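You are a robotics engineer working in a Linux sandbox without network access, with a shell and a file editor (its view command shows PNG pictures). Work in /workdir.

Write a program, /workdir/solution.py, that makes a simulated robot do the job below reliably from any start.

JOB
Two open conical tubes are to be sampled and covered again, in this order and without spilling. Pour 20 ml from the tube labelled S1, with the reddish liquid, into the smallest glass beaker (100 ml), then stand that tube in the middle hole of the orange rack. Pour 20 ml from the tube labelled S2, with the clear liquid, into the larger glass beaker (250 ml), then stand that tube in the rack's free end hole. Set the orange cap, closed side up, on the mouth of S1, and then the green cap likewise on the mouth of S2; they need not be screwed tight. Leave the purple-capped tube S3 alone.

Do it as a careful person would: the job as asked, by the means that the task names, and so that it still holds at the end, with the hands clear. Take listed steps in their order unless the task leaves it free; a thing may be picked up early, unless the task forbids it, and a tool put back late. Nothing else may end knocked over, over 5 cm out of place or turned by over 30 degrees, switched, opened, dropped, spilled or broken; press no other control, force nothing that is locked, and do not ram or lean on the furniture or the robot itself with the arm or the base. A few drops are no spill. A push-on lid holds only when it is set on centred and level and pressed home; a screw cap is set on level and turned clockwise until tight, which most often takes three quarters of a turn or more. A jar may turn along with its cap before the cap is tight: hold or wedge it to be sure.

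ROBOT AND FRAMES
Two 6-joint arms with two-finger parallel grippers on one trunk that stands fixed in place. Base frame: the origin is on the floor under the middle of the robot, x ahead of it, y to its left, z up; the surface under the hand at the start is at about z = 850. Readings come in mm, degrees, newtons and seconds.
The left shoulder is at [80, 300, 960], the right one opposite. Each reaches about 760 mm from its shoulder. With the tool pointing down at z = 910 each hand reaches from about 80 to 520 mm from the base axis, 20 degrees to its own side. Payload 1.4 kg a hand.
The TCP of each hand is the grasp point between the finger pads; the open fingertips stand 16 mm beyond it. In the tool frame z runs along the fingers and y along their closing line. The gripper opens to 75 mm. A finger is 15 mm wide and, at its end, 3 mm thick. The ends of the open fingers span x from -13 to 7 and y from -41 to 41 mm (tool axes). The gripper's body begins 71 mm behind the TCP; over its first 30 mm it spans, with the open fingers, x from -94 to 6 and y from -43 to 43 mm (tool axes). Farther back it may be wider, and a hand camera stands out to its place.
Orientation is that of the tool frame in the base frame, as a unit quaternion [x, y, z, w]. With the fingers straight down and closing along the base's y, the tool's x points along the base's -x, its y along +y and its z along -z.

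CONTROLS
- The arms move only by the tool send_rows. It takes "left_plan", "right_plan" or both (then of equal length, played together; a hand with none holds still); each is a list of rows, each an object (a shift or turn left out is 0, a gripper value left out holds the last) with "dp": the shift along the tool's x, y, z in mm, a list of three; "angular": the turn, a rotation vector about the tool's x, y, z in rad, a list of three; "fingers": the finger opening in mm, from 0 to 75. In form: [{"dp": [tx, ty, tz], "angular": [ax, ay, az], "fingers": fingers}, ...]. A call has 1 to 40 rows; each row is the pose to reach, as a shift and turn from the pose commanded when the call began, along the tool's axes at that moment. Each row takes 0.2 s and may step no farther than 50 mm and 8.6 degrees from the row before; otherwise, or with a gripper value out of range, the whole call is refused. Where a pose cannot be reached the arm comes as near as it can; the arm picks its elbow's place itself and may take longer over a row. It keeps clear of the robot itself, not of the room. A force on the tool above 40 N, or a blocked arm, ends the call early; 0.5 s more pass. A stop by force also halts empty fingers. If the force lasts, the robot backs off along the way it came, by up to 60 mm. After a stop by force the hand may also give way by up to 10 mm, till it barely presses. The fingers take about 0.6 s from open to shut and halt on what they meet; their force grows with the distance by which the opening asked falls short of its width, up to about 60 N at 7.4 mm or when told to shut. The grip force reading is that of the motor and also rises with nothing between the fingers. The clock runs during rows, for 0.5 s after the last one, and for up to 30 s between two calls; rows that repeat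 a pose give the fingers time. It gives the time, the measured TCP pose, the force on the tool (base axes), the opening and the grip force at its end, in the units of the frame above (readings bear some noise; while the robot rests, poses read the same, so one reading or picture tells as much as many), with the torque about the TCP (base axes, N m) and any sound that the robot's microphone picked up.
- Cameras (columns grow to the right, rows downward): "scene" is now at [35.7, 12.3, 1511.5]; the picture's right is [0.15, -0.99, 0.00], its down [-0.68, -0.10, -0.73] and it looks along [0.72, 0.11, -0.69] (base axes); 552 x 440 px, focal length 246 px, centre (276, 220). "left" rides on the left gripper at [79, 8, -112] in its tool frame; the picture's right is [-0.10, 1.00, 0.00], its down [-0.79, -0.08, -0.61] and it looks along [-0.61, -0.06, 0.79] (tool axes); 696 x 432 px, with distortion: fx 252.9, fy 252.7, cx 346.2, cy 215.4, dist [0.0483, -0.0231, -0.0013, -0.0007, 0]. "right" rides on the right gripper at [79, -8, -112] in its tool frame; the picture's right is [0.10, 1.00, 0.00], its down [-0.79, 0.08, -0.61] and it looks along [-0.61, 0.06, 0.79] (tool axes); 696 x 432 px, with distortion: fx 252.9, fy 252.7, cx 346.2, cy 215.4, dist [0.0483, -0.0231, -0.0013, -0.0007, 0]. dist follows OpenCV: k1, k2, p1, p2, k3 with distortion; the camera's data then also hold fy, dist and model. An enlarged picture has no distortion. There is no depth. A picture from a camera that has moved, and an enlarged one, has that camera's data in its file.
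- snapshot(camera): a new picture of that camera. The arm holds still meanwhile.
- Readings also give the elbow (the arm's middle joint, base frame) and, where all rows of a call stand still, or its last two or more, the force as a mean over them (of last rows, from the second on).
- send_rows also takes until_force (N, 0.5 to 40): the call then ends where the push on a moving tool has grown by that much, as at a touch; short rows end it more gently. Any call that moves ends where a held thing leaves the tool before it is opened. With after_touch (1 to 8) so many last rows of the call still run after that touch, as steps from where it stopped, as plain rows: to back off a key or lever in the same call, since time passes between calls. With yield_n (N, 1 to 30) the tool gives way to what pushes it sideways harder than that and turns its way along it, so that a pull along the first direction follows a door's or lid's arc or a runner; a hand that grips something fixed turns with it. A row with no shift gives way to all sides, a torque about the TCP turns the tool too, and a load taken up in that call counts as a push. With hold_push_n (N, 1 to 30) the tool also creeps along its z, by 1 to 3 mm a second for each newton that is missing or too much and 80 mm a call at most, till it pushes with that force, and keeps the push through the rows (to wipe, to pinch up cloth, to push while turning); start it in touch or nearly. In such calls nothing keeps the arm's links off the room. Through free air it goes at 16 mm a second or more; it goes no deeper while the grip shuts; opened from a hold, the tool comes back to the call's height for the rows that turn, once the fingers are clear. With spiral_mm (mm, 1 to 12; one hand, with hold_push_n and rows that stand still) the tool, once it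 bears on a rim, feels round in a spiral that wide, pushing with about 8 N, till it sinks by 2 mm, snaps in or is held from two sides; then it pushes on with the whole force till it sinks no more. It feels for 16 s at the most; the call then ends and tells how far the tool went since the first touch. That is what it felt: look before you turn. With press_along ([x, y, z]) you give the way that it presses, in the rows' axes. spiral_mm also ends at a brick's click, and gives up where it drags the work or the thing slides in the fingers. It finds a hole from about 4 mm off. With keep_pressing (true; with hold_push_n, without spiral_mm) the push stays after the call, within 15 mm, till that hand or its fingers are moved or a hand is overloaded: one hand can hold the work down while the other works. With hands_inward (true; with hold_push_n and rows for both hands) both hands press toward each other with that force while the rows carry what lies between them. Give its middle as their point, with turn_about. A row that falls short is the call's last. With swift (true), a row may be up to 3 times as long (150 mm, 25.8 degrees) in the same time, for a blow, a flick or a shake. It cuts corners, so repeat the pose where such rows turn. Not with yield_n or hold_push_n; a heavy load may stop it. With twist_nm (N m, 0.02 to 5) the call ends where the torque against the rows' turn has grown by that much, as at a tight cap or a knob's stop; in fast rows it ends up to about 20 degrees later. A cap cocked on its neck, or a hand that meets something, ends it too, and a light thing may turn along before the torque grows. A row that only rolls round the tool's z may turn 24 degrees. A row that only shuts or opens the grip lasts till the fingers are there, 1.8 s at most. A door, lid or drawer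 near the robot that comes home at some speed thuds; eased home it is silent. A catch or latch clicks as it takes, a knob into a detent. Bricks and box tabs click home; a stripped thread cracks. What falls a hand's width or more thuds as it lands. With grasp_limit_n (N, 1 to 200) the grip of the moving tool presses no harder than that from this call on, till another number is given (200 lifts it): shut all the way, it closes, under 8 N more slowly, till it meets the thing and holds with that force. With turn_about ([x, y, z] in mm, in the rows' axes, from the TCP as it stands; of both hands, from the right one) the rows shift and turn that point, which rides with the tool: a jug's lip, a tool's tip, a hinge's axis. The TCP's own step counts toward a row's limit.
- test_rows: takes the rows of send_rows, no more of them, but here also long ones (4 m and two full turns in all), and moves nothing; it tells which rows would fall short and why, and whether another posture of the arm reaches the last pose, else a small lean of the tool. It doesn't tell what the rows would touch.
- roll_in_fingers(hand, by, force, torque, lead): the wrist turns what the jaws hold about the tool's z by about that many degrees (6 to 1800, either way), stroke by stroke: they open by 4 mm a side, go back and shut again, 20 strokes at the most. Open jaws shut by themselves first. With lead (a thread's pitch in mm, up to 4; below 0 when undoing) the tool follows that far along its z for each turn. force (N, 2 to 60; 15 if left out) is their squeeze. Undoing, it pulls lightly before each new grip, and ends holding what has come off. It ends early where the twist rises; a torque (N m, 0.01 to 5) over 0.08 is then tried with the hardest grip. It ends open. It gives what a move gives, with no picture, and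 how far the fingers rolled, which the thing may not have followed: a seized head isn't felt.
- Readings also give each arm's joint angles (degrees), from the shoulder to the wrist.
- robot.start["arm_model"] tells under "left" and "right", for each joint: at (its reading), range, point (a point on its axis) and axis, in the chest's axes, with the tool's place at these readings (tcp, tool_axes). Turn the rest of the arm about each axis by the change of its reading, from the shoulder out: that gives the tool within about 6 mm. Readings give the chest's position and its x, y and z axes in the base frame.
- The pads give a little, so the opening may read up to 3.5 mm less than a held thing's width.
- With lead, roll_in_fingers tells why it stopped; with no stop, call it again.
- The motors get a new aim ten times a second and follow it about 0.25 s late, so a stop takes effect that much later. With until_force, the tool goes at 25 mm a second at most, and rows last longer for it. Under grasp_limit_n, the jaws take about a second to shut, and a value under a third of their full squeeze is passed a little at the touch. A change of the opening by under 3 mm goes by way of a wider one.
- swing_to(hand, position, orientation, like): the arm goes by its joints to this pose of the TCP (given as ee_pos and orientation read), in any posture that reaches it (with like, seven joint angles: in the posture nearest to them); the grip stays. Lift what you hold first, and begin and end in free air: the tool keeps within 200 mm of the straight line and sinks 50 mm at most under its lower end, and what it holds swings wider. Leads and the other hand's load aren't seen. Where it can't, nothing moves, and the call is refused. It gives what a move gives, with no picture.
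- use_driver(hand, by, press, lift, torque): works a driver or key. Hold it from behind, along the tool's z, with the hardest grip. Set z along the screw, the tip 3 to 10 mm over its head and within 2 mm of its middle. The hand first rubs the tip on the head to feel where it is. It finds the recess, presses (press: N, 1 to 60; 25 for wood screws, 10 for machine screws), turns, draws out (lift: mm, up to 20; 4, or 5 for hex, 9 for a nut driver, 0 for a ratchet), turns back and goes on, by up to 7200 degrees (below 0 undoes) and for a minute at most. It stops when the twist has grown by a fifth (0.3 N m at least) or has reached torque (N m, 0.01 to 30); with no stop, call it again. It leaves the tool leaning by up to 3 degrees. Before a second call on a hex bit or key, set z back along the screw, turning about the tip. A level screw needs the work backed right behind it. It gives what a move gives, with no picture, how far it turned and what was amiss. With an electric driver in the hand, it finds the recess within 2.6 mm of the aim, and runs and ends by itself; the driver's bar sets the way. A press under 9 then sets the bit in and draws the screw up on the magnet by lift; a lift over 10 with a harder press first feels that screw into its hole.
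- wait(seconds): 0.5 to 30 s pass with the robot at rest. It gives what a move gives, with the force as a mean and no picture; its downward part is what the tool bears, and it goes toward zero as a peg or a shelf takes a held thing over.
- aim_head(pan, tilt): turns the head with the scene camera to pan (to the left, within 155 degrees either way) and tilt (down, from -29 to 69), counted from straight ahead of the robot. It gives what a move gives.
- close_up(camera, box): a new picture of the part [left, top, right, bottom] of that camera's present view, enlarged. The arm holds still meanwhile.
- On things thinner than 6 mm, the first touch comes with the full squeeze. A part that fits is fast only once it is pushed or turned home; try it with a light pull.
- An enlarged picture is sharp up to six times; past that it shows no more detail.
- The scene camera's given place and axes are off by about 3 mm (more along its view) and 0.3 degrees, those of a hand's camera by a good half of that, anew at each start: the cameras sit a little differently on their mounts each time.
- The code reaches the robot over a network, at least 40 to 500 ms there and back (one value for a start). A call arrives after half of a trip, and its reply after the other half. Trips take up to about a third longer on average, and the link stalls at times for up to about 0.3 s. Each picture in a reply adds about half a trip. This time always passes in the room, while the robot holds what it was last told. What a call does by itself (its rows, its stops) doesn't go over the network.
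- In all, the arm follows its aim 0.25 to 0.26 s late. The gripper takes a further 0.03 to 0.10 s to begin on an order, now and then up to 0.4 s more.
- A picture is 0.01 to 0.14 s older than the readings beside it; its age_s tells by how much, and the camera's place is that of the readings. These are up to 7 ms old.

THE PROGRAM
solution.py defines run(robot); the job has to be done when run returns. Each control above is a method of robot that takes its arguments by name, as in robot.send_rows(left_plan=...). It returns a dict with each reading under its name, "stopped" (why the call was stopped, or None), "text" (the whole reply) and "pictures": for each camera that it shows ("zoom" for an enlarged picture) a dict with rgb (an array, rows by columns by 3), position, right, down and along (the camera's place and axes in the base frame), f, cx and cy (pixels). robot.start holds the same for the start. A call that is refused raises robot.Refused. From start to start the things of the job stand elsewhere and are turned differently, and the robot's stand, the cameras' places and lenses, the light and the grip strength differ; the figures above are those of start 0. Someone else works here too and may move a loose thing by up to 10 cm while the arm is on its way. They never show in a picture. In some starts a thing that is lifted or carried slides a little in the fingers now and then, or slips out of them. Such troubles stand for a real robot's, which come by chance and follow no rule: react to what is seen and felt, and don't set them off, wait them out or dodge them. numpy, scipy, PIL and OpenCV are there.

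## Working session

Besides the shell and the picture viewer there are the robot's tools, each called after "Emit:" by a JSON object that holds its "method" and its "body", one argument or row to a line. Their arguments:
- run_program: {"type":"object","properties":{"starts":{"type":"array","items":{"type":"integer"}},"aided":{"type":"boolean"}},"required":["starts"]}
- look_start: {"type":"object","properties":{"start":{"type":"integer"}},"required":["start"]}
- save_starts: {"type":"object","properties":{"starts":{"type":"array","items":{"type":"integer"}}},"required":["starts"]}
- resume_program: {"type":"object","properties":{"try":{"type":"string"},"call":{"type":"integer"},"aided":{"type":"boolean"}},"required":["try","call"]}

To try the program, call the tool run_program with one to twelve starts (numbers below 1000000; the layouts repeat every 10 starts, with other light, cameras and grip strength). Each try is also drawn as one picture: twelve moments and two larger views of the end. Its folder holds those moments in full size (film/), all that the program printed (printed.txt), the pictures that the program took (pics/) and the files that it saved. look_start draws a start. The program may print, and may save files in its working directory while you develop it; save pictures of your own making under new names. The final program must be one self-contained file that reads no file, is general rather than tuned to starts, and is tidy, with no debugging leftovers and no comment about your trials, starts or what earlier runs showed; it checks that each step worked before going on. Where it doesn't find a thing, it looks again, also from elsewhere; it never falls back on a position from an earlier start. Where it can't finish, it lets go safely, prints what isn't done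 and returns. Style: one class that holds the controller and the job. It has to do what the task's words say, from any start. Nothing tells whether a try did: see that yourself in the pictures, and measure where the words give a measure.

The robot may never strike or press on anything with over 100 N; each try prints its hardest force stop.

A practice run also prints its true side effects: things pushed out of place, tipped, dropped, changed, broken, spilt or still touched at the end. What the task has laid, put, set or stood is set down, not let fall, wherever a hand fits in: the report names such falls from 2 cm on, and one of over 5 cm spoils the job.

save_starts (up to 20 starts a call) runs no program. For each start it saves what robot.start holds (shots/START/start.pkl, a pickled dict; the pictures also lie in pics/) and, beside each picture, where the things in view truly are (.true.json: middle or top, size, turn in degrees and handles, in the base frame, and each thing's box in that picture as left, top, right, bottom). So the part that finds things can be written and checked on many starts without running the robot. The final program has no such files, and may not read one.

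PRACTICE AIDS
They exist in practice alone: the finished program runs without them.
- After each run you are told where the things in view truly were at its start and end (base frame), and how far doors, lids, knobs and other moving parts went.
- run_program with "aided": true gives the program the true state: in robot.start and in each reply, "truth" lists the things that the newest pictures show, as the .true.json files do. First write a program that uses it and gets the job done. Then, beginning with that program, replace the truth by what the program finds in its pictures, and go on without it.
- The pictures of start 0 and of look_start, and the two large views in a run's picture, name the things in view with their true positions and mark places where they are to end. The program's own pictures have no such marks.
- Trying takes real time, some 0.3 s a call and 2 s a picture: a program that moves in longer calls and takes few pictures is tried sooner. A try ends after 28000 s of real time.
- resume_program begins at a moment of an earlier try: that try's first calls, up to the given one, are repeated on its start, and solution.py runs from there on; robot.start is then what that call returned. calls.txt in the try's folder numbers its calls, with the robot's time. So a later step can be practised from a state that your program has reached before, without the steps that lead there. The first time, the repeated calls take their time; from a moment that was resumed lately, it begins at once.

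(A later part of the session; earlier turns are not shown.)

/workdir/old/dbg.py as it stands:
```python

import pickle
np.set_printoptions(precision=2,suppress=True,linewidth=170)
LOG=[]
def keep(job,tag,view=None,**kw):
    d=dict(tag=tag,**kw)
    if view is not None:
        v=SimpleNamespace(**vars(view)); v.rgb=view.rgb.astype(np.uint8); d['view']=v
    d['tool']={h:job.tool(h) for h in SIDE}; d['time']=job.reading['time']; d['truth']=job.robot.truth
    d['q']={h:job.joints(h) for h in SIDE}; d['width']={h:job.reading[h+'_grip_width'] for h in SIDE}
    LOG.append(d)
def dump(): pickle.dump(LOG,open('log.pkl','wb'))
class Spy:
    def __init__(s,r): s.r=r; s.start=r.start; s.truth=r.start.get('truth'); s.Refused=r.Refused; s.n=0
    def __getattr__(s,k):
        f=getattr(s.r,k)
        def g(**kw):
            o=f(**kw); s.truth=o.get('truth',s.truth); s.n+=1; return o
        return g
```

```bash
cd /workdir; cat dev/p3_arm.py dev/p4_plan.py
```

```text
class Trouble(Exception):
    """A step that did not work out."""


class Slipped(Trouble):
    """A thing is not, or no longer, where the hand should have brought it."""


class Job:
    def __init__(self, robot):
        self.robot, self.reading = robot, robot.start
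        self.views = {name: make_view(picture) for name, picture in robot.start["pictures"].items()}
        self.arms = {hand: self.new_arm(hand) for hand in SIDE}
        self.rack = None
        self.loose = {}                 # name: pose, of what stands on the bench
        self.racked = {"S3"}            # the tubes in the rack
        self.capped = {}                # cap: the tube that it is on
        self.seen = {}                  # name: the latest pictures of it from above
        self.full = {}                  # name: the level in a tube before pouring

    # ------------------------------------------------------------ the arms' true poses

    def new_arm(self, hand):
        """What is known of an arm. errors: joint offsets, base shift, camera shift and camera turn."""
        q = self.joints(hand)
        read = pose(self.reading[hand + "_ee_pos"], Rotation.from_quat(self.reading[hand + "_orientation"]).as_matrix())
        return SimpleNamespace(start=q, aim=q, lag=np.zeros(6), lead=np.array([-FRICTION, FRICTION]), errors=np.zeros(15),
                               sightings=[], mount=inverse(read) @ self.views[hand].frame, load=None, hold=None, origin=None)

    def joints(self, hand):
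        """The joint readings, made finer by the tool's position, which is read with more digits."""
        q = np.array(self.reading[hand + "_joint angles"], float)[[0, 1, 3, 4, 5, 6]]
        if hand == "left":
            q = q * [-1, 1, 1, 1, -1, -1] + [0, 0, 0, 0, 180, 0]
        places = place(tool_pose(hand, q + 0.01 * np.eye(7, 6, -1)))
        slopes = (places[1:] - places[0]) / 0.01
        return q + slopes @ np.linalg.solve(slopes.T @ slopes + 4 * np.eye(3), self.reading[hand + "_ee_pos"] - places[0])

    def true_pose(self, hand, q, lag, errors):
        return shifted(tool_pose(hand, q + errors[:6] + sag(q) + BACKLASH * lag), errors[6:9])

    def tool(self, hand):
        return self.true_pose(hand, self.joints(hand), self.arms[hand].lag, self.arms[hand].errors)

    def joints_for(self, hand, tool):
        """The joint readings at which the tool truly has this pose."""
        errors = self.arms[hand].errors
        q = joint_angles(hand, shifted(tool, -errors[6:9])) - errors[:6]
        return q - sag(q)

    def mount(self, hand, errors):
        return shifted(self.arms[hand].mount, errors[9:12]) @ from_step(np.r_[0, 0, 0, errors[12:]])

    def learn_arm(self, hand):
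        """Fits the arm's errors to all that its camera has seen of the rack."""
        arm = self.arms[hand]
        q, lag, seen, root = (np.array(part) for part in zip(*arm.sightings))

        def misses(errors):
            steps = to_step(inverse(self.true_pose(hand, q, lag, errors) @ self.mount(hand, errors) @ seen) @ self.rack)
            at_start = place(self.true_pose(hand, arm.start, 0, errors) - tool_pose(hand, arm.start))
            return np.r_[np.einsum("nij,ni->nj", root, steps).ravel(), errors[:6] / [0.7, 0.7, 0.7, 3, 2, 3],
                         at_start / [6, 6, 3], errors[9:12] / 1.7, errors[12:] / 0.2]

        for _ in range(4):
            miss = misses(arm.errors)
            slopes = np.column_stack([(misses(arm.errors + 1e-3 * axis) - miss) / 1e-3 for axis in np.eye(15)])
            arm.errors = arm.errors - np.linalg.lstsq(slopes, miss, rcond=None)[0]

    def sight_rack(self, hand):
        """Finds the rack in the hand's camera and learns from it where the hand truly is."""
        arm, view = self.arms[hand], self.look(hand)
        guess = self.rack if len(arm.sightings) > 1 else swivel_onto_rack(view, self.rack, 4 if arm.sightings else 9)
        fit = fit_rack(view, guess, [15, 15, 15, 4, 4, 4], 10)
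        if fit and fit.share > 0.4:
            lever = np.eye(6)
            lever[:3, 3:] = np.radians(np.cross(np.eye(3), carry(inverse(fit.frame), place(view.frame))))
            noise = inverse(fit.weight + 1e-4 * np.eye(6)) + lever @ np.diag([0.5] * 3 + [0.1] * 3) ** 2 @ lever.T
            arm.sightings.append((self.joints(hand), arm.lag, inverse(view.frame) @ fit.frame, np.linalg.cholesky(inverse(noise))))
            self.learn_arm(hand)

    def calibrate(self, hand):
        """Shows the rack to the hand's camera from six poses, and makes sure that it has stayed in place."""
        arm, side = self.arms[hand], SIDE[hand]
        for _ in range(3):
            rack, arm.sightings = self.rack, []
            for x, y, z, yaw, pitch, roll in ((-110, 130, 190, 0, 62, 0), (-70, 60, 190, -25, 66, -35),
                                              (-40, 100, 230, 0, 45, -70), (-130, 90, 190, 10, 30, 0),
                                              (-90, 130, 220, -10, 40, 65), (-90, 110, 210, 15, 45, 0)):
                point = place(rack) + [x, side * y, z]
                tool = pose(point, heading(self.bearing(hand, point) + side * yaw, pitch, side * roll))
                if self.reaches(hand, tool):
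                    self.move(hand, tool)
                    self.sight_rack(hand)
            self.park(hand)
            self.find_rack()
            if len(arm.sightings) >= 4 and np.linalg.norm(place(self.rack) - place(rack)) < 2:
                return
        raise Trouble(f"the {hand} hand's camera does not make out the rack")

    # ------------------------------------------------------------ moving

    def play(self, hand, aims, fingers=None, **options):
        """Sends the arm through these joint aims, one to a row."""
        arm = self.arms[hand]
        for first in range(0, len(aims), 40):
            part = np.array(aims[first:first + 40])
            steps = to_step(inverse(tool_pose(hand, arm.aim)) @ tool_pose(hand, part))
            rows = [{"dp": step[:3].tolist(), "angular": np.radians(step[3:]).tolist()} for step in steps]
            if fingers is not None:
                rows[0]["fingers"] = float(fingers)
            before = self.joints(hand)
            self.reading = self.robot.send_rows(**{hand + "_plan": rows}, **options)
            arm.aim, q = part[-1], self.joints(hand)
            arm.lag = np.where(np.abs(q - before) > 0.08, np.clip(q - arm.aim, -0.6, 0.6), arm.lag)
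            if self.reading["stopped"] or np.abs(q - arm.aim).max() > 6:
                arm.aim = q
                raise Trouble(f"the {hand} arm stopped short ({self.reading['stopped']})")
            if arm.load and not self.holds(hand, arm.load):
                lost, arm.load = arm.load, None
                raise Slipped(f"{lost} slips out of the fingers")

    def reaches(self, hand, tools):
        return joint_room(self.joints_for(hand, tools)).min() > 0

    def follow(self, hand, tools, fingers=None):
        """Moves the tool through true poses, with each joint's aim ahead by what its friction takes."""
        if not self.reaches(hand, tools):
            raise Trouble(f"a pose is out of the {hand} arm's reach")
        arm, now = self.arms[hand], self.joints(hand)
        aims, mark, way = [], self.joints_for(hand, self.tool(hand)), np.zeros(6)
        for q in self.joints_for(hand, tools):
            moving = np.abs(q - mark) > 0.07
            way, mark = np.where(moving, np.sign(q - mark), way), np.where(moving, q, mark)
            aims.append(np.where(way == 0, arm.aim, q + np.where(way > 0, arm.lead[1], arm.lead[0]) * (1 + BACKLASH)))
        self.play(hand, aims + aims[-1:], fingers)
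        lead, moved = arm.aim - self.joints(hand), (self.joints(hand) - now) * way > 0.25
        for joint in np.flatnonzero(moved):
            known = arm.lead[int(way[joint] > 0)]
            known[joint] += 0.5 * np.clip(lead[joint] - known[joint], -0.3, 0.3)

    def move(self, hand, target, mm=30, degrees=6, fingers=None):
        self.follow(hand, between(self.tool(hand), target, mm, degrees), fingers)

    def slopes(self, hand, point):
        """How a point that rides with the tool moves for one degree of each joint."""
        places = carry(tool_pose(hand, self.joints(hand) + 0.01 * np.eye(7, 6, -1)), [point])[:, 0]
        return (places[1:] - places[0]) / 0.01

    def nudge(self, hand, change, rows=2):
        """Turns some joints a little; the others get aims at which their friction holds them still."""
        arm, q = self.arms[hand], self.joints(hand)
        (back, forth), lead = arm.lead, arm.aim - q
        lead = np.select([change > 0, change < 0], [np.maximum(lead, forth), np.minimum(lead, back)], (back + forth) / 2)
        self.play(hand, np.linspace(arm.aim, q + change + lead, rows)[1:].tolist() + [q + change + lead])

    def settle(self, hand, target, point=(0, 0, 0), mm=1.0):
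        """Brings a point that rides with the tool to where a target pose has it.

        The joints stick and slip, so as few as can do it take part: one each for sideways, up and ahead.
        """
        for attempt in range(10):
            miss, slopes = carry(target, point) - carry(self.tool(hand), point), self.slopes(hand, point)
            if np.linalg.norm(miss * [1, 1, 0.6]) < mm * (1 + attempt / 15):
                return
            for used in ([PAN, SHOULDER, PITCH], [ROLL, SHOULDER, PITCH]):
                turns = np.linalg.solve(slopes[used].T, miss)
                if abs(turns[0]) > 0.25:
                    break
            change = np.zeros(6)
            change[used] = np.clip(turns, -1.5, 1.5) * (np.abs(turns) * np.linalg.norm(slopes[used], axis=1) > 0.55 * mm)
            self.nudge(hand, change)

    def dip(self, hand, point, mm):
        """Lowers a point that rides with the tool by the shoulder alone, which keeps it on its line."""
        self.nudge(hand, np.eye(6)[SHOULDER] * mm / -self.slopes(hand, point)[SHOULDER, 2], 3 + int(mm / 2))

    def rise(self, hand, mm=15):
        """Straight up to the height at which hand and load clear everything."""
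        tool = self.tool(hand)
        if place(tool)[2] < TRAVEL - 30:
            self.move(hand, at_travel(tool), mm)

    def park(self, hand):
        self.rise(hand)
        self.move(hand, pose((345, 340 * SIDE[hand], TRAVEL), heading(0, 56)), 25 if self.arms[hand].load else 35)

    def grip(self, hand, opening, **options):
        self.play(hand, [self.arms[hand].aim] * 4, opening, **options)

    def holds(self, hand, name):
        return abs(self.reading[hand + "_grip_width"] + 1 - 2 * SHAPES[name].radius) < 4

    # ------------------------------------------------------------ looking

    def look(self, camera, around=None, margin=0.2):
        """A picture with the camera's true pose; enlarged to the points in around, if there are any."""
        wide = self.views[camera]
        if camera in SIDE:
            wide.frame = self.tool(camera) @ self.mount(camera, self.arms[camera].errors)
        if around is None:
            view = self.views[camera] = make_view(self.robot.snapshot(camera=camera)["pictures"][camera])
        else:
            size, pixels = np.array(wide.rgb.shape[1::-1]), project(wide, around)
            half = size * np.clip((np.ptp(pixels, axis=0) / size).max() * (1 + margin), 1 / 6, 0.95) / 2
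            middle = np.clip((pixels.min(0) + pixels.max(0)) / 2, half, size - half)
            part = np.r_[middle - half, middle + half].round().astype(int).tolist()
            view = make_view(self.robot.close_up(camera=camera, box=part)["pictures"]["zoom"], wide.bench)
        if camera in SIDE:
            view.frame = wide.frame
        return view

    def find_rack(self):
        """Finds the rack with the head's camera. Its y points from the end with S3 to the other."""
        for pan in (None, 12, -12, 0):
            if pan is not None:
                self.reading = self.robot.aim_head(pan=pan, tilt=48)
            known = self.rack if pan is None else None
            guess = rough_rack(self.look("scene")) if known is None else known
            if guess is None:
                continue
            view = self.look("scene", carry(guess, box((-36, -110, 0), (36, 110, 120))))
            fit = fit_rack(view, guess, [15, 15, 0.01, 0.01, 0.01, 10], 25 if known is None else 8)
            if fit and fit.share > 0.4:
                ends = [fit.frame, fit.frame @ pose(rotation=turn(Z, 180))]
                cap = pose((0, HOLES["S3"], RACK_FLOOR + TUBE_HEIGHT - 9))
                self.rack = max(ends, key=lambda end: home_in([view], PURPLE_CAP, end @ cap, SLIDE, 8)[1])
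                return
        raise Trouble("the rack is not to be seen")

    def spot(self, camera, name, frame, ways=SLIDE, reach=12, plain=0.5):
        """A picture that shows a thing plainly near a pose, with its pose there as found; else None."""
        shape = SHAPES[name]
        view = self.look(camera, extent(shape, frame), 0.4)
        view.found, score = home_in([view], shape, frame, ways, reach)
        return view if score > plain else None

    def hunt(self, camera, views, name):
        """Searches pictures of the bench for a thing, takes a closer look and notes its place. Tells whether it is there."""
        def taken(spots):
            return gaps(spots + Z, self.posts([name]), self.rack) < SHAPES[name].radius - 6

        frame, score = max((search(view, SHAPES[name], taken) for view in views), key=lambda found: found[1])
        view = score > 0.25 and self.spot(camera, name, frame, plain=0.45)
        if view:
            self.loose[name], self.seen[name] = view.found, [view]
        return bool(view)

    def survey(self, needed=None):
        """Brings the places of all things up to date. For one that is needed now the hands' cameras search too."""
        self.find_rack()
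        views = [self.look("scene", box((345, y - 150, BENCH), (720, y + 150, BENCH + 80)), 0) for y in (-170, 0, 170)]
        away = [arm.load for arm in self.arms.values()] + [*self.racked, *self.capped]
        before, self.loose = self.loose, {}
        for name in (name for name in SHAPES if name not in away):
            if name in before and name != needed and max(
                    home_in([view], SHAPES[name], before[name], SLIDE, 4)[1] for view in views) > 0.65:
                self.loose[name] = before[name]
            elif not self.hunt("scene", views, name) and name in before and name != needed:
                self.loose[name] = before[name]
        for hand, y in [(hand, y) for y in (170, 270) for hand in SIDE]:
            if needed and needed not in self.loose:
                self.move(hand, pose((400, y * SIDE[hand], TRAVEL + 30), heading(-10 * SIDE[hand], 62)), 20)
                self.hunt(hand, [self.look(hand)], needed)
                self.park(hand)
        if needed and needed not in self.loose:
            raise Trouble(f"{needed} is not to be seen")

    # ------------------------------------------------------------ planning

    def hole(self, name):
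        """The pose of a tube that stands in its hole of the rack."""
        return self.rack @ pose((0, HOLES[name], RACK_FLOOR))

    def posts(self, skip=()):
        """The things as upright cylinders: x, y, radius and the height of the top."""
        return ([(*place(frame)[:2], SHAPES[name].radius + 0.5, BENCH + SHAPES[name].height)
                 for name, frame in self.loose.items() if name not in skip]
                + [(*place(self.hole(name))[:2], CAP_RADIUS, BENCH + 123) for name in self.racked if name not in skip])

    def room(self, hand, tools, opening, skip=(), hold=None):
        """For each pose, the least gap in mm between the arm, with the tube it holds, and the things."""
        q = self.joints_for(hand, tools)
        reach = joint_room(q)
        balls = hand_balls(hand, opening)
        if hold is not None:
            balls = np.vstack([balls, np.column_stack([carry(hold, tube_balls()[:, :3]), tube_balls()[:, 3]])])
        middles, radii = arm_balls(hand, tools, np.nan_to_num(q))
        points, radii = np.concatenate([carry(tools, balls[:, :3]), middles], -2), np.r_[balls[:, 3], radii]
        gap = (gaps(points, self.posts(skip), self.rack) - radii).min(-1)
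        return np.where(reach < 3, -100, np.minimum(gap, 4 * reach))

    def bearing(self, hand, point):
        away = point - arm_base(hand)
        return np.degrees(np.arctan2(away[1], away[0]))

    def plan_reach(self, hand, point, hold, opening, skip, offsets=np.arange(-60, 61, 5.0)):
        """The best way to face an upright thing at a point, coming from above: its worth and the tool's pose."""
        tools = pose(point, turn(Z, self.bearing(hand, point) + offsets)) @ inverse(hold)
        rises = np.array([0, 25, 50, 90, TRAVEL - place(tools[0])[2]])
        room = self.room(hand, pose(rises[:, None, None] * Z) @ tools, opening, skip).min(0)
        worth = np.minimum(room, 22) - 0.06 * np.abs(offsets)
        return worth.max(), tools[worth.argmax()]

    def plan_pour(self, hand, name, beaker, hold):
        """The best way to pour into a beaker: its worth, and the spot, yaw and side for pouring_poses."""
        rim = carry(self.loose[beaker], SHAPES[beaker].height * Z)
        tilts, offsets = np.array([0, 15, 30, 42, 52, 60, 66, 72, 78, 83, 88]), np.arange(-48, 49, 8.0)
        best = (-np.inf, None)
        for side in (-72, -64, -56, -48, 48, 56, 64, 72):
            dry = stream_gap(hand, hold, side)
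            for height in (20, 28, 38, 50):
                ways = [(rim + height * Z, self.bearing(hand, rim) + offset, side) for offset in offsets]
                tools = np.array([pouring_poses(hold, *way, tilts) for way in ways])
                room = np.minimum(self.room(hand, tools, 2 * TUBE_RADIUS, [name, beaker], hold).min(1),
                                  self.room(hand, tools, 2 * TUBE_RADIUS, [name], hold).min(1) + 8)
                worth = np.minimum(room, 18) - 0.04 * np.abs(offsets) - 0.15 * (height - 20) - 1.5 * max(0, 11 - dry)
                if worth.max() > best[0]:
                    best = worth.max(), ways[worth.argmax()]
        return best

    def plan_watch(self, hand, point, yaw):
        """A pose from which a free hand sees a point over the rack, heading as nearly as it can along yaw."""
        yaws = np.arange(-100, 101, 5.0)
        tools = pose(point * [1, 1, 0] + (BENCH + 205) * Z - turn(Z, yaws) @ (135 * X), heading(yaws, 50))
        worth = np.minimum(joint_room(self.joints_for(hand, tools)), 12) - 0.1 * np.abs(yaws - yaw)
        return tools[worth.argmax()]

    def plan_peek(self, hand, point, yaw):
        """The steepest pose just above a thing on the bench from which the hand sees it whole."""
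        pitches = np.arange(60, 35, -2.0)
        tools = pose(point + 148 * Z - np.outer(20 + 5 * (60 - pitches), turn(Z, yaw) @ X), heading(yaw, pitches))
        return tools[np.minimum(joint_room(self.joints_for(hand, at_travel(tools))), joint_room(self.joints_for(hand, tools))).clip(max=3).argmax()]
```

```bash
cd /workdir; cat dev/p5_job.py dev/dbg.py
```

```text
    # ------------------------------------------------------------ picking up

    def pick_up(self, name):
        """Takes a thing from the bench and gives the hand that has it."""
        grip, doubted = TUBE_GRIP if name in HOLES else CAP_GRIP, np.full(3, np.inf)
        for _ in range(6):
            self.survey(name)
            point = place(self.loose[name])
            plans = {hand: self.plan_reach(hand, point, grip.hold, grip.opening, [name]) for hand in SIDE}
            hand = max(SIDE, key=lambda hand: min(plans[hand][0], 8) + 0.02 * SIDE[hand] * point[1])
            worth, tool = plans[hand]
            if worth < -2:
                raise Trouble(f"there is no room to take {name}")
            sure, doubted = np.linalg.norm(point - doubted) < 3, point
            tool = self.close_in(hand, name, grip, tool, sure)
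            if tool is not None and self.take(hand, name, grip, tool):
                return hand
            self.park(hand)
        raise Trouble(f"{name} could not be picked up")

    def close_in(self, hand, name, grip, tool, sure):
        """Brings the open fingers down round a thing, guided by their camera. Gives the pose aimed at.

        Gives None if the thing is no longer seen there, unless the head's camera has made sure of it.
        """
        peek = self.plan_peek(hand, place(self.loose[name]) * [1, 1, 0] + BENCH * Z, yaw_of(tool))
        self.move(hand, at_travel(peek), fingers=grip.opening)
        self.move(hand, peek, 20)
        view = self.spot(hand, name, tool @ grip.hold, SHIFT, 12, 0.6)
        if view:
            tool = view.found @ inverse(grip.hold)
            self.seen[name].append(view)
        elif not sure:
            return None
        self.move(hand, shifted(tool, grip.above * Z), 20)
        for height in grip.looks:
            self.move(hand, shifted(tool, height * Z), 12)
            view = self.spot(hand, name, tool @ grip.hold, SHIFT, 5, 0.5)
            if view:
                tool = view.found @ inverse(grip.hold)
            elif not sure:
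                return None
        self.move(hand, tool, 6)
        self.settle(hand, tool)
        return tool

    def take(self, hand, name, grip, tool):
        """Shuts the fingers on a thing and lifts it. Tells whether it was between them."""
        arm = self.arms[hand]
        arm.hold = inverse(self.tool(hand)) @ pose(place(tool @ grip.hold), upright(self.tool(hand) @ grip.hold)[:3, :3])
        arm.hold[1, 3] = 0
        self.grip(hand, 0, grasp_limit_n=grip.force)
        self.grip(hand, None)
        if not self.holds(hand, name):
            self.grip(hand, grip.opening)
            return False
        arm.load, arm.origin = name, place(self.loose.pop(name))
        self.move(hand, shifted(self.tool(hand), 12 * Z), 3)
        self.rise(hand, 12)
        return True

    def let_go(self, hand):
        self.arms[hand].load = None
        self.grip(hand, 56)
        self.rise(hand, 10)

    def check_hold(self, hand):
        """Holds the tube before the bare bench, at two leans, and sees how it now sits in the fingers.

        Gives the pictures, each with the tube's pose as found.
        """
        arm, views = self.arms[hand], []
        shape, mount = SHAPES[arm.load], self.mount(hand, arm.errors)
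        self.park(hand)
        for height, pitch in ((TRAVEL - 35, 75), (TRAVEL, 54)):
            self.move(hand, pose((400, 30 + 315 * SIDE[hand], height), heading(2.5 - 2.5 * SIDE[hand], pitch)), 20)
            views.append(self.look(hand, extent(shape, self.tool(hand) @ arm.hold), 0.25))
        hold, score = fit_held([SimpleNamespace(**{**vars(view), "frame": mount}) for view in views], shape, arm.hold)
        if score < 0.3:
            raise Trouble(f"{arm.load} is not to be made out between the fingers")
        arm.hold = hold
        for view in views:
            view.found = view.frame @ inverse(mount) @ hold
        return views

    # ------------------------------------------------------------ pouring

    def tip(self, hand, way, start, stop, step):
        tilts = np.linspace(start, stop, 2 + int(abs(stop - start) / step))[1:]
        self.follow(hand, pouring_poses(self.arms[hand].hold, *way, tilts))

    def lean_over(self, hand, beaker, way):
        """Brings the tube, tipped short of running, over a beaker that is seen to be there. Gives the way of pouring."""
        arm, doubted = self.arms[hand], np.full(3, np.inf)
        for _ in range(5):
            fresh, sure = way is None, False
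            if fresh:
                self.survey(beaker)
                worth, way = self.plan_pour(hand, arm.load, beaker, arm.hold)
                if worth < -12:
                    raise Trouble(f"there is no room to pour into the {beaker}")
                sure, doubted = np.linalg.norm(place(self.loose[beaker]) - doubted) < 3, place(self.loose[beaker])
            self.move(hand, pouring_poses(arm.hold, *way, [0])[0], 20)
            self.tip(hand, way, 0, 56, 4)
            foot = pose(way[0] * [1, 1, 0] + BENCH * Z)
            view = self.spot(hand, beaker, foot, SLIDE, 12 if fresh else 4, 0.15)
            if view and fresh:
                return way[0] + place(view.found) - place(foot), *way[1:]
            if view or sure:
                return way
            self.tip(hand, way, 56, 0, 4)
            self.park(hand)
            way = None
        raise Trouble(f"the {beaker} does not stay in place")

    def pour(self, hand, way, begin, end):
        """Tips the tube slowly from the tilt begin to the tilt end, and rights it again. Gives the tilt reached."""
        self.tip(hand, way, 56, begin, 2)
        self.tip(hand, way, begin, end, 0.4)
        self.reading = self.robot.wait(seconds=2)
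        reached = lean(self.tool(hand) @ self.arms[hand].hold)
        self.tip(hand, way, end, 0, 4)
        return reached

    def dispense(self, hand, beaker):
        """Pours the dose in portions, each of which leaves a little to be done, and reads the level between them."""
        name = self.arms[hand].load
        level, plain, *_ = liquid_level(self.seen[name], name == "S1", 22 if name in self.full else 54, 100)
        if plain < 0.15:
            raise Trouble(f"the level in {name} is not to be read")
        goal = self.full.setdefault(name, level) - DOSE * MM_PER_ML
        self.check_hold(hand)
        tilt, way = brim_tilt(level), None
        for _ in range(10):
            if level - goal < 0.8 * MM_PER_ML:
                print(f"{(self.full[name] - level) / MM_PER_ML:.1f} ml of {name} are in the {beaker}.")
                return
            again, way = way, self.lean_over(hand, beaker, way)
            portion = 0.9 * (level - goal) if way is again else level - goal - 5.5 * MM_PER_ML
            tilt = self.pour(hand, way, tilt - 3, tilt + portion / MM_PER_DEGREE)
            level, plain, *_ = liquid_level(self.check_hold(hand), name == "S1", 20, level + 2)
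            if plain < 0.15:
                raise Trouble(f"the level in {name} is not to be read")
        raise Trouble(f"too little runs out of {name}")

    # ------------------------------------------------------------ setting down, watched by both hands

    def rack_views(self, around):
        """Enlarged pictures from both hands, with the cameras' poses taken from the rack; None if it has moved."""
        views = {}
        for hand in SIDE:
            wide = self.look(hand)
            fit = fit_rack(wide, self.rack, [6, 6, 3, 0.7, 0.7, 1.5], 14)
            if not fit or np.linalg.norm(place(fit.frame) - place(self.rack)) > 12:
                return None
            views[hand] = self.look(hand, around)
            views[hand].frame = self.rack @ inverse(fit.frame) @ wide.frame
        return views

    def opening(self, name, tube):
        """Where a tube enters its hole or, once it stands there, where its mouth is."""
        return carry(tube, (TUBE_HEIGHT if name in self.racked else RACK_TOP - RACK_FLOOR) * Z)

    def see_load(self, hand, name):
        """How far the load's foot is from the opening for the tube name; None if something is not where it should be."""
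        arm, tube = self.arms[hand], self.hole(name)
        shape = SHAPES[arm.load]
        views = self.rack_views(np.vstack([extent(shape, self.tool(hand) @ arm.hold), carry(tube, 45 * Z)]))
        if not views:
            return None
        own = views[hand].frame @ inverse(self.mount(hand, arm.errors))
        frame, score = fit_held(views.values(), shape, own @ arm.hold)
        if name in self.racked:
            tube, plain = home_in(views.values(), TUBE_TOP, tube, SLIDE, 4)
            score = min(score, plain)
        if score < 0.3:
            return None
        arm.hold = inverse(own) @ frame
        return place(frame) - self.opening(name, tube)

    def enter(self, hand, name):
        """Lines the load up over the opening for the tube name and lowers it a little. Gives how deep it has gone."""
        arm, other = self.arms[hand], OTHER[hand]
        goal = self.opening(name, self.hole(name))
        worth, tool = self.plan_reach(hand, goal - (0 if name in self.racked else RACK_TOP - RACK_FLOOR) * Z, arm.hold, 56,
                                      [name], -SIDE[hand] * np.arange(-20, 41, 5.0))
        if worth < -2:
            raise Trouble(f"there is no room to set {arm.load} down")
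        self.move(hand, at_travel(tool), 20)
        self.move(other, self.plan_watch(other, goal, yaw_of(tool) + 90 * SIDE[hand]), fingers=75)
        for look, height in enumerate((22, 4, 4, 4, 4)):
            tool = pose(goal + height * Z, upright(self.tool(hand) @ arm.hold)[:3, :3]) @ inverse(arm.hold)
            if look < 2:
                self.move(hand, tool, 8)
            if look > 0:
                self.settle(hand, tool, place(arm.hold), 0.55)
            miss = self.see_load(hand, name)
            if miss is None:
                return 0
            goal = place(self.tool(hand) @ arm.hold) - miss
            if look > 0 and np.linalg.norm(miss[:2]) < 0.6 + 0.15 * look:
                break
        self.dip(hand, place(arm.hold), miss[2] + 8)
        return (goal - place(self.tool(hand) @ arm.hold))[2]

    def withdraw(self, hand):
        self.rise(hand, 8)
        self.park(OTHER[hand])
        self.park(hand)

    def inspect(self, name, shape, frame):
        """Sees with both hands how a thing that has been let go sits at a tube's hole. Gives its pose, or None."""
        for hand in SIDE:
            self.move(hand, self.plan_watch(hand, place(frame), -45 * SIDE[hand]), 20, fingers=75)
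        views = self.rack_views(np.vstack([extent(shape, frame), carry(self.hole(name), 45 * Z)]))
        for hand in SIDE:
            self.park(hand)
        found, score = home_in(views.values(), shape, frame, FREE, 4) if views else (None, 0)
        return found if score > 0.3 else None

    def stand_in_rack(self, hand, name):
        for _ in range(5):
            self.survey()
            depth = self.enter(hand, name)
            if depth > 3:
                down = shifted(self.tool(hand), (depth - RACK_TOP + RACK_FLOOR - 1) * Z)
                self.move(hand, down, 5)
                if place(self.tool(hand))[2] - place(down)[2] < 6:
                    break
            self.withdraw(hand)
            self.check_hold(hand)
        else:
            raise Trouble(f"{name} does not go into the rack")
        self.let_go(hand)
        self.racked.add(name)
        self.withdraw(hand)
        self.find_rack()
        if self.inspect(name, TUBE_TOP, self.hole(name)) is None:
            raise Trouble(f"{name} is not seen standing in the rack")

    def cover(self, hand, name):
        cap = self.arms[hand].load
        for _ in range(5):
            if self.enter(hand, name) > 2.5:
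                break
            self.withdraw(hand)
            self.survey()
        else:
            raise Trouble(f"the {cap} does not go onto {name}")
        self.let_go(hand)
        self.withdraw(hand)
        self.find_rack()
        mouth = self.opening(name, self.hole(name))
        found = self.inspect(name, SHAPES[cap], pose(mouth - 4 * Z))
        if found is None:
            raise Slipped(f"the {cap} does not stay on {name}")
        self.capped[cap] = name

    # ------------------------------------------------------------ the job

    def get_ready(self):
        for hand in SIDE:
            self.move(hand, shifted(self.tool(hand), 70 * Z))
            self.move(hand, pose((345, 340 * SIDE[hand], TRAVEL), heading(0, 56)))
        self.reading = self.robot.aim_head(pan=0, tilt=48)
        self.find_rack()
        for hand in SIDE:
            self.calibrate(hand)

    def with_load(self, name, action, target):
        """Does something with a thing in the hand, which is picked up first, and again if it slips away."""
        for left in (3, 2, 1, 0):
            try:
                return action(next((hand for hand in SIDE if self.arms[hand].load == name), None) or self.pick_up(name), target)
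            except Slipped:
                if not left:
                    raise
                for hand in SIDE:
                    self.park(hand)

    def give_up(self):
        """Stands what a hand still holds where it was taken from, and takes the hands out of the way."""
        for hand, arm in self.arms.items():
            try:
                self.rise(hand)
                if arm.load:
                    _, tool = self.plan_reach(hand, arm.origin, arm.hold, 56, [])
                    self.move(hand, at_travel(tool), 20)
                    self.move(hand, tool, 8)
                    self.let_go(hand)
                self.park(hand)
            except (Trouble, self.robot.Refused) as trouble:
                print(f"The {hand} hand stays where it is: {trouble}.")

    def run(self):
        steps = [("pour 20 ml from S1 into the small beaker", "S1", self.dispense, "small beaker"),
                 ("stand S1 in the middle hole", "S1", self.stand_in_rack, "S1"),
                 ("pour 20 ml from S2 into the large beaker", "S2", self.dispense, "large beaker"),
                 ("stand S2 in the free end hole", "S2", self.stand_in_rack, "S2"),
                 ("set the orange cap on S1", "orange cap", self.cover, "S1"),
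                 ("set the green cap on S2", "green cap", self.cover, "S2")]
        try:
            self.get_ready()
            while steps:
                self.with_load(*steps[0][1:])
                steps.pop(0)
            print("Both tubes are sampled, in the rack and covered.")
        except (Trouble, self.robot.Refused) as trouble:
            self.give_up()
            print(f"Stopped: {trouble}. Not done: {'; '.join(step[0] for step in steps)}.")


def run(robot):
    Job(robot).run()


# ======================= development only =======================
import pickle, sys, traceback
np.set_printoptions(precision=1,suppress=True,linewidth=170)
LOG=[]; J=[None]; VERB=[True]
def say(*a):
    if VERB[0]: print(f"{J[0].reading['time']:.0f}",*a)
class Spy:
    def __init__(s,r): s.r=r; s.start=r.start; s.truth=r.start.get('truth'); s.Refused=r.Refused; s.n=0
    def __getattr__(s,k):
        f=getattr(s.r,k)
        def g(**kw):
            s.n+=1; o=f(**kw); s.truth=o.get('truth',s.truth)
            if o.get('stopped') or 'ound' in o.get('text',''): print('   !!',s.n,k,o.get('stopped'),[l for l in o['text'].split('\n') if 'ound' in l])
            return o
        return g
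def stack(): return '/'.join(f.name for f in traceback.extract_stack() if hasattr(Job,f.name) and f.name not in('run','look'))
_look=Job.look
def look(j,camera,around=None,margin=.2,tag=None):
    v=_look(j,camera,around,margin); v.call=j.robot.n
    LOG.append(dict(tag=tag or stack(),cam=camera,zoom=around is not None,view=v,model=v.frame,call=j.robot.n,time=j.reading['time'],truth=j.robot.truth,
        tool={h:j.tool(h) for h in SIDE},hold={h:j.arms[h].hold for h in SIDE},load={h:j.arms[h].load for h in SIDE},rack=j.rack,loose=dict(j.loose),fits=[]))
    for e in LOG[:-8]: 
        if e['view'] is not None and not any(e['view'] is w for w in [*j.views.values(),*sum(j.seen.values(),[])]): e['view'].rgb=None; e['view'].blurs={}
    return v
Job.look=look
def near(p,name=None):
    c=[t for t in (J[0].robot.truth or []) if 'centre' in t and t['name'] in ((name,) if name else ('sample tube','beaker','tube cap'))]
    return min(c,key=lambda t:np.linalg.norm(np.array(t['centre'])-p)) if c else None
def off(shape,frame):
    p=carry(frame,[0,0,shape.height/2]); t=near(p,'sample tube' if shape.height>100 else 'beaker' if shape.height>50 else 'tube cap')
    return (p-t['centre'],t['tilt']) if t else ('','')
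def sname(shape): return next((k for k,v in SHAPES.items() if v is shape),'top' if shape is TUBE_TOP else 'purple')
_home=home_in; _held=fit_held
def note(views,shape,frame,F,sc,who,n):
    e=next(e for e in LOG[::-1] if e['call']==views[0].call); held=e['view'] is not views[0]; G=inverse(views[0].frame)@F
    if held:
        for v in views: w=next(x for x in LOG[::-1] if x['call']==v.call); w['fits'].append(dict(name=sname(shape),calls=[v.call],frame=w['view'].frame@G,score=sc))
        D=inverse(TUBE_GRIP.hold)@F; say(e['call'],'HOLD',f'{sc:.2f}',carry(D,72*Z)-72*Z,to_step(D)[3:5],*(['err',*off(shape,w['view'].frame@G),f"{lean(w['view'].frame@G):.1f}"] if J[0].robot.truth else [])); return
    e['fits'].append(dict(name=sname(shape),calls=[v.call for v in views],guess=frame,frame=F,score=sc))
    d=to_step(inverse(frame)@F)
    if n==5 and shape.height>100: d[:3]=carry(inverse(frame)@F,72*Z)-72*Z
    if e['cam']!='scene' or sc<.6: say(e['call'],who,e['cam'][0],sname(shape),f'{sc:.2f}','d',d[:n],*(['err',*off(shape,F)] if J[0].robot.truth else []),f'{lean(F):.1f}' if n>3 else '')
def home_in(views,shape,frame,ways,reach):
    views=list(views); F,sc=_home(views,shape,frame,ways,reach); who=sys._getframe(1).f_code.co_name
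    if who not in('<genexpr>','<lambda>','<listcomp>','fit_held','search'): note(views,shape,frame,F,sc,who,len(ways))
    return F,sc
def fit_held(views,shape,frame):
    views=list(views); F,sc=_held(views,shape,frame); note(views,shape,frame,F,sc,'held',5); return F,sc
_level=liquid_level
def liquid_level(views,red,low,high):
    r=_level(views,red,low,high); say('LEVEL',[v.call for v in views],f'{r[0]:.1f} {r[1]:.2f}/{r[2]:.2f}',[f'{_level([v],red,low,high)[0]:.1f}' for v in views])
    for v in views: v.level=r[0]
    return r
_fit=fit_rack
def fit_rack(view,guess,spread,reach):
    f=_fit(view,guess,spread,reach); who=sys._getframe(1).f_code.co_name
    next(e for e in LOG[::-1] if e['view'] is view)['rackfit']=f and f.frame
    if f is None or (who=='rack_views' and f.share<.55) or (who=='find_rack' and np.abs(to_step(inverse(guess)@f.frame)).max()>1): say(view.call,who,f and (f.count,round(f.share,2)),f and to_step(inverse(guess)@f.frame))
    return f
def wrap(name,show):
    f=getattr(Job,name)
    def g(j,*a,**k):
        r=f(j,*a,**k); show(j,r,*a,**k); return r
    setattr(Job,name,g)
wrap('calibrate',lambda j,r,h:say('calib',h,len(j.arms[h].sightings),j.arms[h].errors))
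wrap('take',lambda j,r,h,n,g,T:say('take',h,n,r,j.reading[h+'_grip_width'],j.reading[h+'_grasp_force']))
wrap('pour',lambda j,r,h,w,b,e:say(f'POUR {e:.1f} reached {r:.1f}'))
wrap('see_load',lambda j,r,h,n:say('   miss',r))
wrap('enter',lambda j,r,h,n:say(f'ENTER {r:.1f}',j.reading[h+'_wrist_force']))
wrap('inspect',lambda j,r,n,s,F:say('INSPECT',n,r is not None and (place(r)-place(F),round(lean(r),1))))
_init=Trouble.__init__
def tinit(s,*a): _init(s,*a); say('TROUBLE',*a)
Trouble.__init__=tinit
wrap('plan_pour',lambda j,r,*a:say('pour plan',f'{r[0]:.0f}',r[1][0],f'{r[1][1]:.0f}',r[1][2]))
def dump():
    for e in LOG: e['view'].rgb=None; e['view'].blurs={}
    pickle.dump(LOG,open('log.pkl','wb'))
def run(robot):
    j=J[0]=Job(Spy(robot))
    try: j.run()
    finally: say('calls',j.robot.n); dump()
```

```bash
cd /workdir; cat dev/e10.py; cat tmp/lib.py; cat tmp/show.py; ls runs | tail -8; cat tmp/r.py
```

```text
def scene_tube(j,h,tag):
    F=j.tool(h)@j.arms[h].hold; j.look('scene',extent(SHAPES[j.arms[h].load],F),.3,tag=tag); return F
def run(robot):
    j=J[0]=Job(Spy(robot))
    try:
        j.get_ready()
        if place(j.rack)[1]<-25:
            h=j.pick_up('S2'); a=j.arms[h]; j.check_hold(h); scene_tube(j,h,'side'); a.hold=hold=TUBE_GRIP.hold; way=None; last=72
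            for n,t in enumerate((75,75.5,76,76.5,77,77,78,79,80.5,81,81.5,82,82,83.5,84,84.5,85)):
                a.hold=hold; way=j.lean_over(h,'large beaker',way)
                if n%4==0: scene_tube(j,h,'at56')
                j.tip(h,way,56,last-3,2); j.tip(h,way,last-3,t,.4); j.reading=j.robot.wait(seconds=2); F=scene_tube(j,h,'tipped'); last=t
                tr=off(SHAPES['S1'],F); j.tip(h,way,t,0,4)
                VERB[0]=False; v=j.check_hold(h); r=_level(v,False,20,85); VERB[0]=True
                say('SERIES',t,f'{lean(F):.2f}',tr[1],f'level {r[0]:.1f} {r[1]:.2f}'); VERB[0]=False
        else:
            h=j.pick_up('S1'); a=j.arms[h]; o=OTHER[h]; b='small beaker'; liquid_level(j.seen['S1'],True,54,100); j.check_hold(h); scene_tube(j,h,'side')
            way=j.lean_over(h,b,None); scene_tube(j,h,'at56'); p=place(j.loose[b]); yaw=j.bearing(o,p)
            T=next(T for back in range(190,400,20) for T in [pose(p*[1,1,0]+1030*Z-turn(Z,yaw)@(back*X),heading(yaw,42))] if joint_room(j.joints_for(o,np.array([T,at_travel(T)]))).min()>3)
            j.move(o,at_travel(T)); j.move(o,T); j.tip(h,way,56,73,2); t=73
            for n in range(26):
                j.tip(h,way,t,t+.5,.4); t+=.5
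                for w in (0,2.5):
                    if w: j.reading=j.robot.wait(seconds=w)
                    j.look(o,extent(SHAPES[b],j.loose[b]),.1,tag=f'depth {lean(j.tool(h)@a.hold):.2f}')
                if n%8==0: scene_tube(j,h,'tipped')
            j.tip(h,way,t,0,4); j.look(o,extent(SHAPES[b],j.loose[b]),.1,tag='depth 0'); j.park(o); liquid_level(j.check_hold(h),True,18,60)
    finally: dump()
import pickle,json,sys,glob,re,time
for f in ('p1_geom','p2_vision','p2c_glass','p2b_plan'): exec(open(f'/workdir/dev/{f}.py').read())
np.set_printoptions(precision=2,suppress=True,linewidth=170)
def load(run,pat='.'):
    run=glob.glob(f'/workdir/runs/*{run}*')[-1]
    L=pickle.load(open(f'{run}/log.pkl','rb')); out=[]
    F=sorted((p for p in glob.glob(f'{run}/pics/*.png') if not p.split('/')[-1].startswith('000')),key=lambda p:int(p.split('/')[-1].split('_')[0]))
    for k,e in enumerate(L):
        if 'call' not in e: 
            if 'view' in e: e['view'].rgb=e['view'].rgb.astype(np.float32); e['view'].blurs={}
            out.append(e); continue
        e['label']=f"{e['call']} {e['cam']} {'z' if e['zoom'] else 'w'} {e['tag']} {[v for v in e['load'].values() if v]}"; e['run']=run
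        if re.search(pat,e['label']):
            f=F[k:]
            e['view'].rgb=cv2.imread(f[0])[:,:,::-1].astype(np.float32); e['view'].blurs={}; out.append(e)
    return out
def canvas(v,s=2,gain=1): return cv2.resize(np.clip(255*(v.rgb[:,:,::-1]/255)**(1/gain),0,255).astype(np.uint8),None,fx=s,fy=s,interpolation=cv2.INTER_CUBIC)
def pts(im,uv,col=(255,0,0),s=2,r=1):
    for u in np.reshape(uv,(-1,2)): cv2.circle(im,(int(round((u[0]+.5)*s-.5)),int(round((u[1]+.5)*s-.5))),r,col,-1)
def poly(im,uv,col=(255,0,0),s=2,closed=False): cv2.polylines(im,[((uv+.5)*s*16-8).astype(np.int32)],closed,col,1,cv2.LINE_AA,4)
def grid(ims,n,sc=1,out='/workdir/tmp/m.png'):
    h=max(i.shape[0] for i in ims); w=max(i.shape[1] for i in ims); R=(len(ims)+n-1)//n
    m=np.zeros((R*h,n*w,3),np.uint8)
    for k,i in enumerate(ims): m[k//n*h:k//n*h+i.shape[0],k%n*w:k%n*w+i.shape[1]]=i
    cv2.imwrite(out,m if sc==1 else cv2.resize(m,None,fx=sc,fy=sc,interpolation=cv2.INTER_AREA))
def shape_of(n): return SHAPES.get(n) or (TUBE_TOP if n=='top' else PURPLE_CAP)
def draw(v,shape,F,im,s,col=(0,255,0)): pts(im,project(v,carry(F,shape.edges(carry(inverse(F),place(v.frame)))[0])),col,s,1)
exec(open('/workdir/tmp/lib.py').read())
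# RUN REGEX NCOLS SCALE [crop width] [nomarks]
run,pat=sys.argv[1:3]; n=int(sys.argv[3]); sc=float(sys.argv[4]); cw=int(sys.argv[5]) if len(sys.argv)>5 else 0
ALL=load(run,'^$'); ims=[]
fits=[f for e in pickle.load(open(glob.glob(f'/workdir/runs/*{run}*')[-1]+'/log.pkl','rb')) for f in e['fits']]
for e in load(run,pat):
    v=e['view']; im=canvas(v,sc) if sc>=1 else cv2.resize(canvas(v,1),None,fx=sc,fy=sc,interpolation=cv2.INTER_AREA)
    if len(sys.argv)<7:
        for f in fits:
            if e['call'] in f['calls']: draw(v,shape_of(f['name']),f['frame'],im,sc)
        if e.get('rackfit') is not None: pts(im,rack_outline(v,e['rackfit'])[1],(255,0,0),sc,1)
    if e['cam']!='scene': im=im[::-1,::-1].copy()
    if cw: a=int((im.shape[1]-cw*sc)/2); im=im[:,a:a+int(cw*sc)].copy()
    cv2.putText(im,f"{e['call']} {e['tag'].split('/')[-1]}",(4,14),0,0.5,(255,0,255),2); ims.append(im)
print(len(ims)); grid(ims,n)
013_start7
014_start7
015_start30
015_start35
016_start30
016_start35
017_start30
017_start37
exec(open('/workdir/tmp/lib.py').read())
L=load('012_start7',r"z (level S2 (68|40)|level S1|above|.*check_hold.*'S)")
ims=[]
for e in L:
    v=e['view']; h=e['cam']; n='S1' if 'S1' in e['label'] else 'S2'
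    G=e['loose'][n] if 'above' in e['tag'] else e['tool'][h]@TUBE_GRIP.hold
    t=time.time(); F,sc=home_in([v],SHAPES[n],G,SHIFT,10) if 'above' in e['tag'] else fit_held([v],SHAPES[n],G); v.found=F
    lv=liquid_level([v],n=='S1',22,95); print(e['call'],e['label'][-25:],round(sc,2),to_step(inverse(G)@F),np.array(lv),round(time.time()-t,1))
    im=canvas(v,1.1); out=turn(Z,np.arange(0,360,15))@X; out-=np.outer(out@F[2,:3]/F[2,2],Z)
    pts(im,project(v,carry(F,BORE*out+lv[0]*Z)),(0,255,255),1.1); draw(v,SHAPES[n],F,im,1.1); ims.append(im[::-1,::-1][:,280:490])
grid(ims,9)
```

```bash
cd /workdir; python3 tmp/show.py 017_start30 'scene z (side|at56|tipped)' 5 0.6 0 x 2>&1 | tail -3; cp tmp/m.png tmp/m1.png; python3 tmp/show.py 017_start37 'scene z (side|at56|tipped)' 3 0.6 0 x
```

```text
23
6
```

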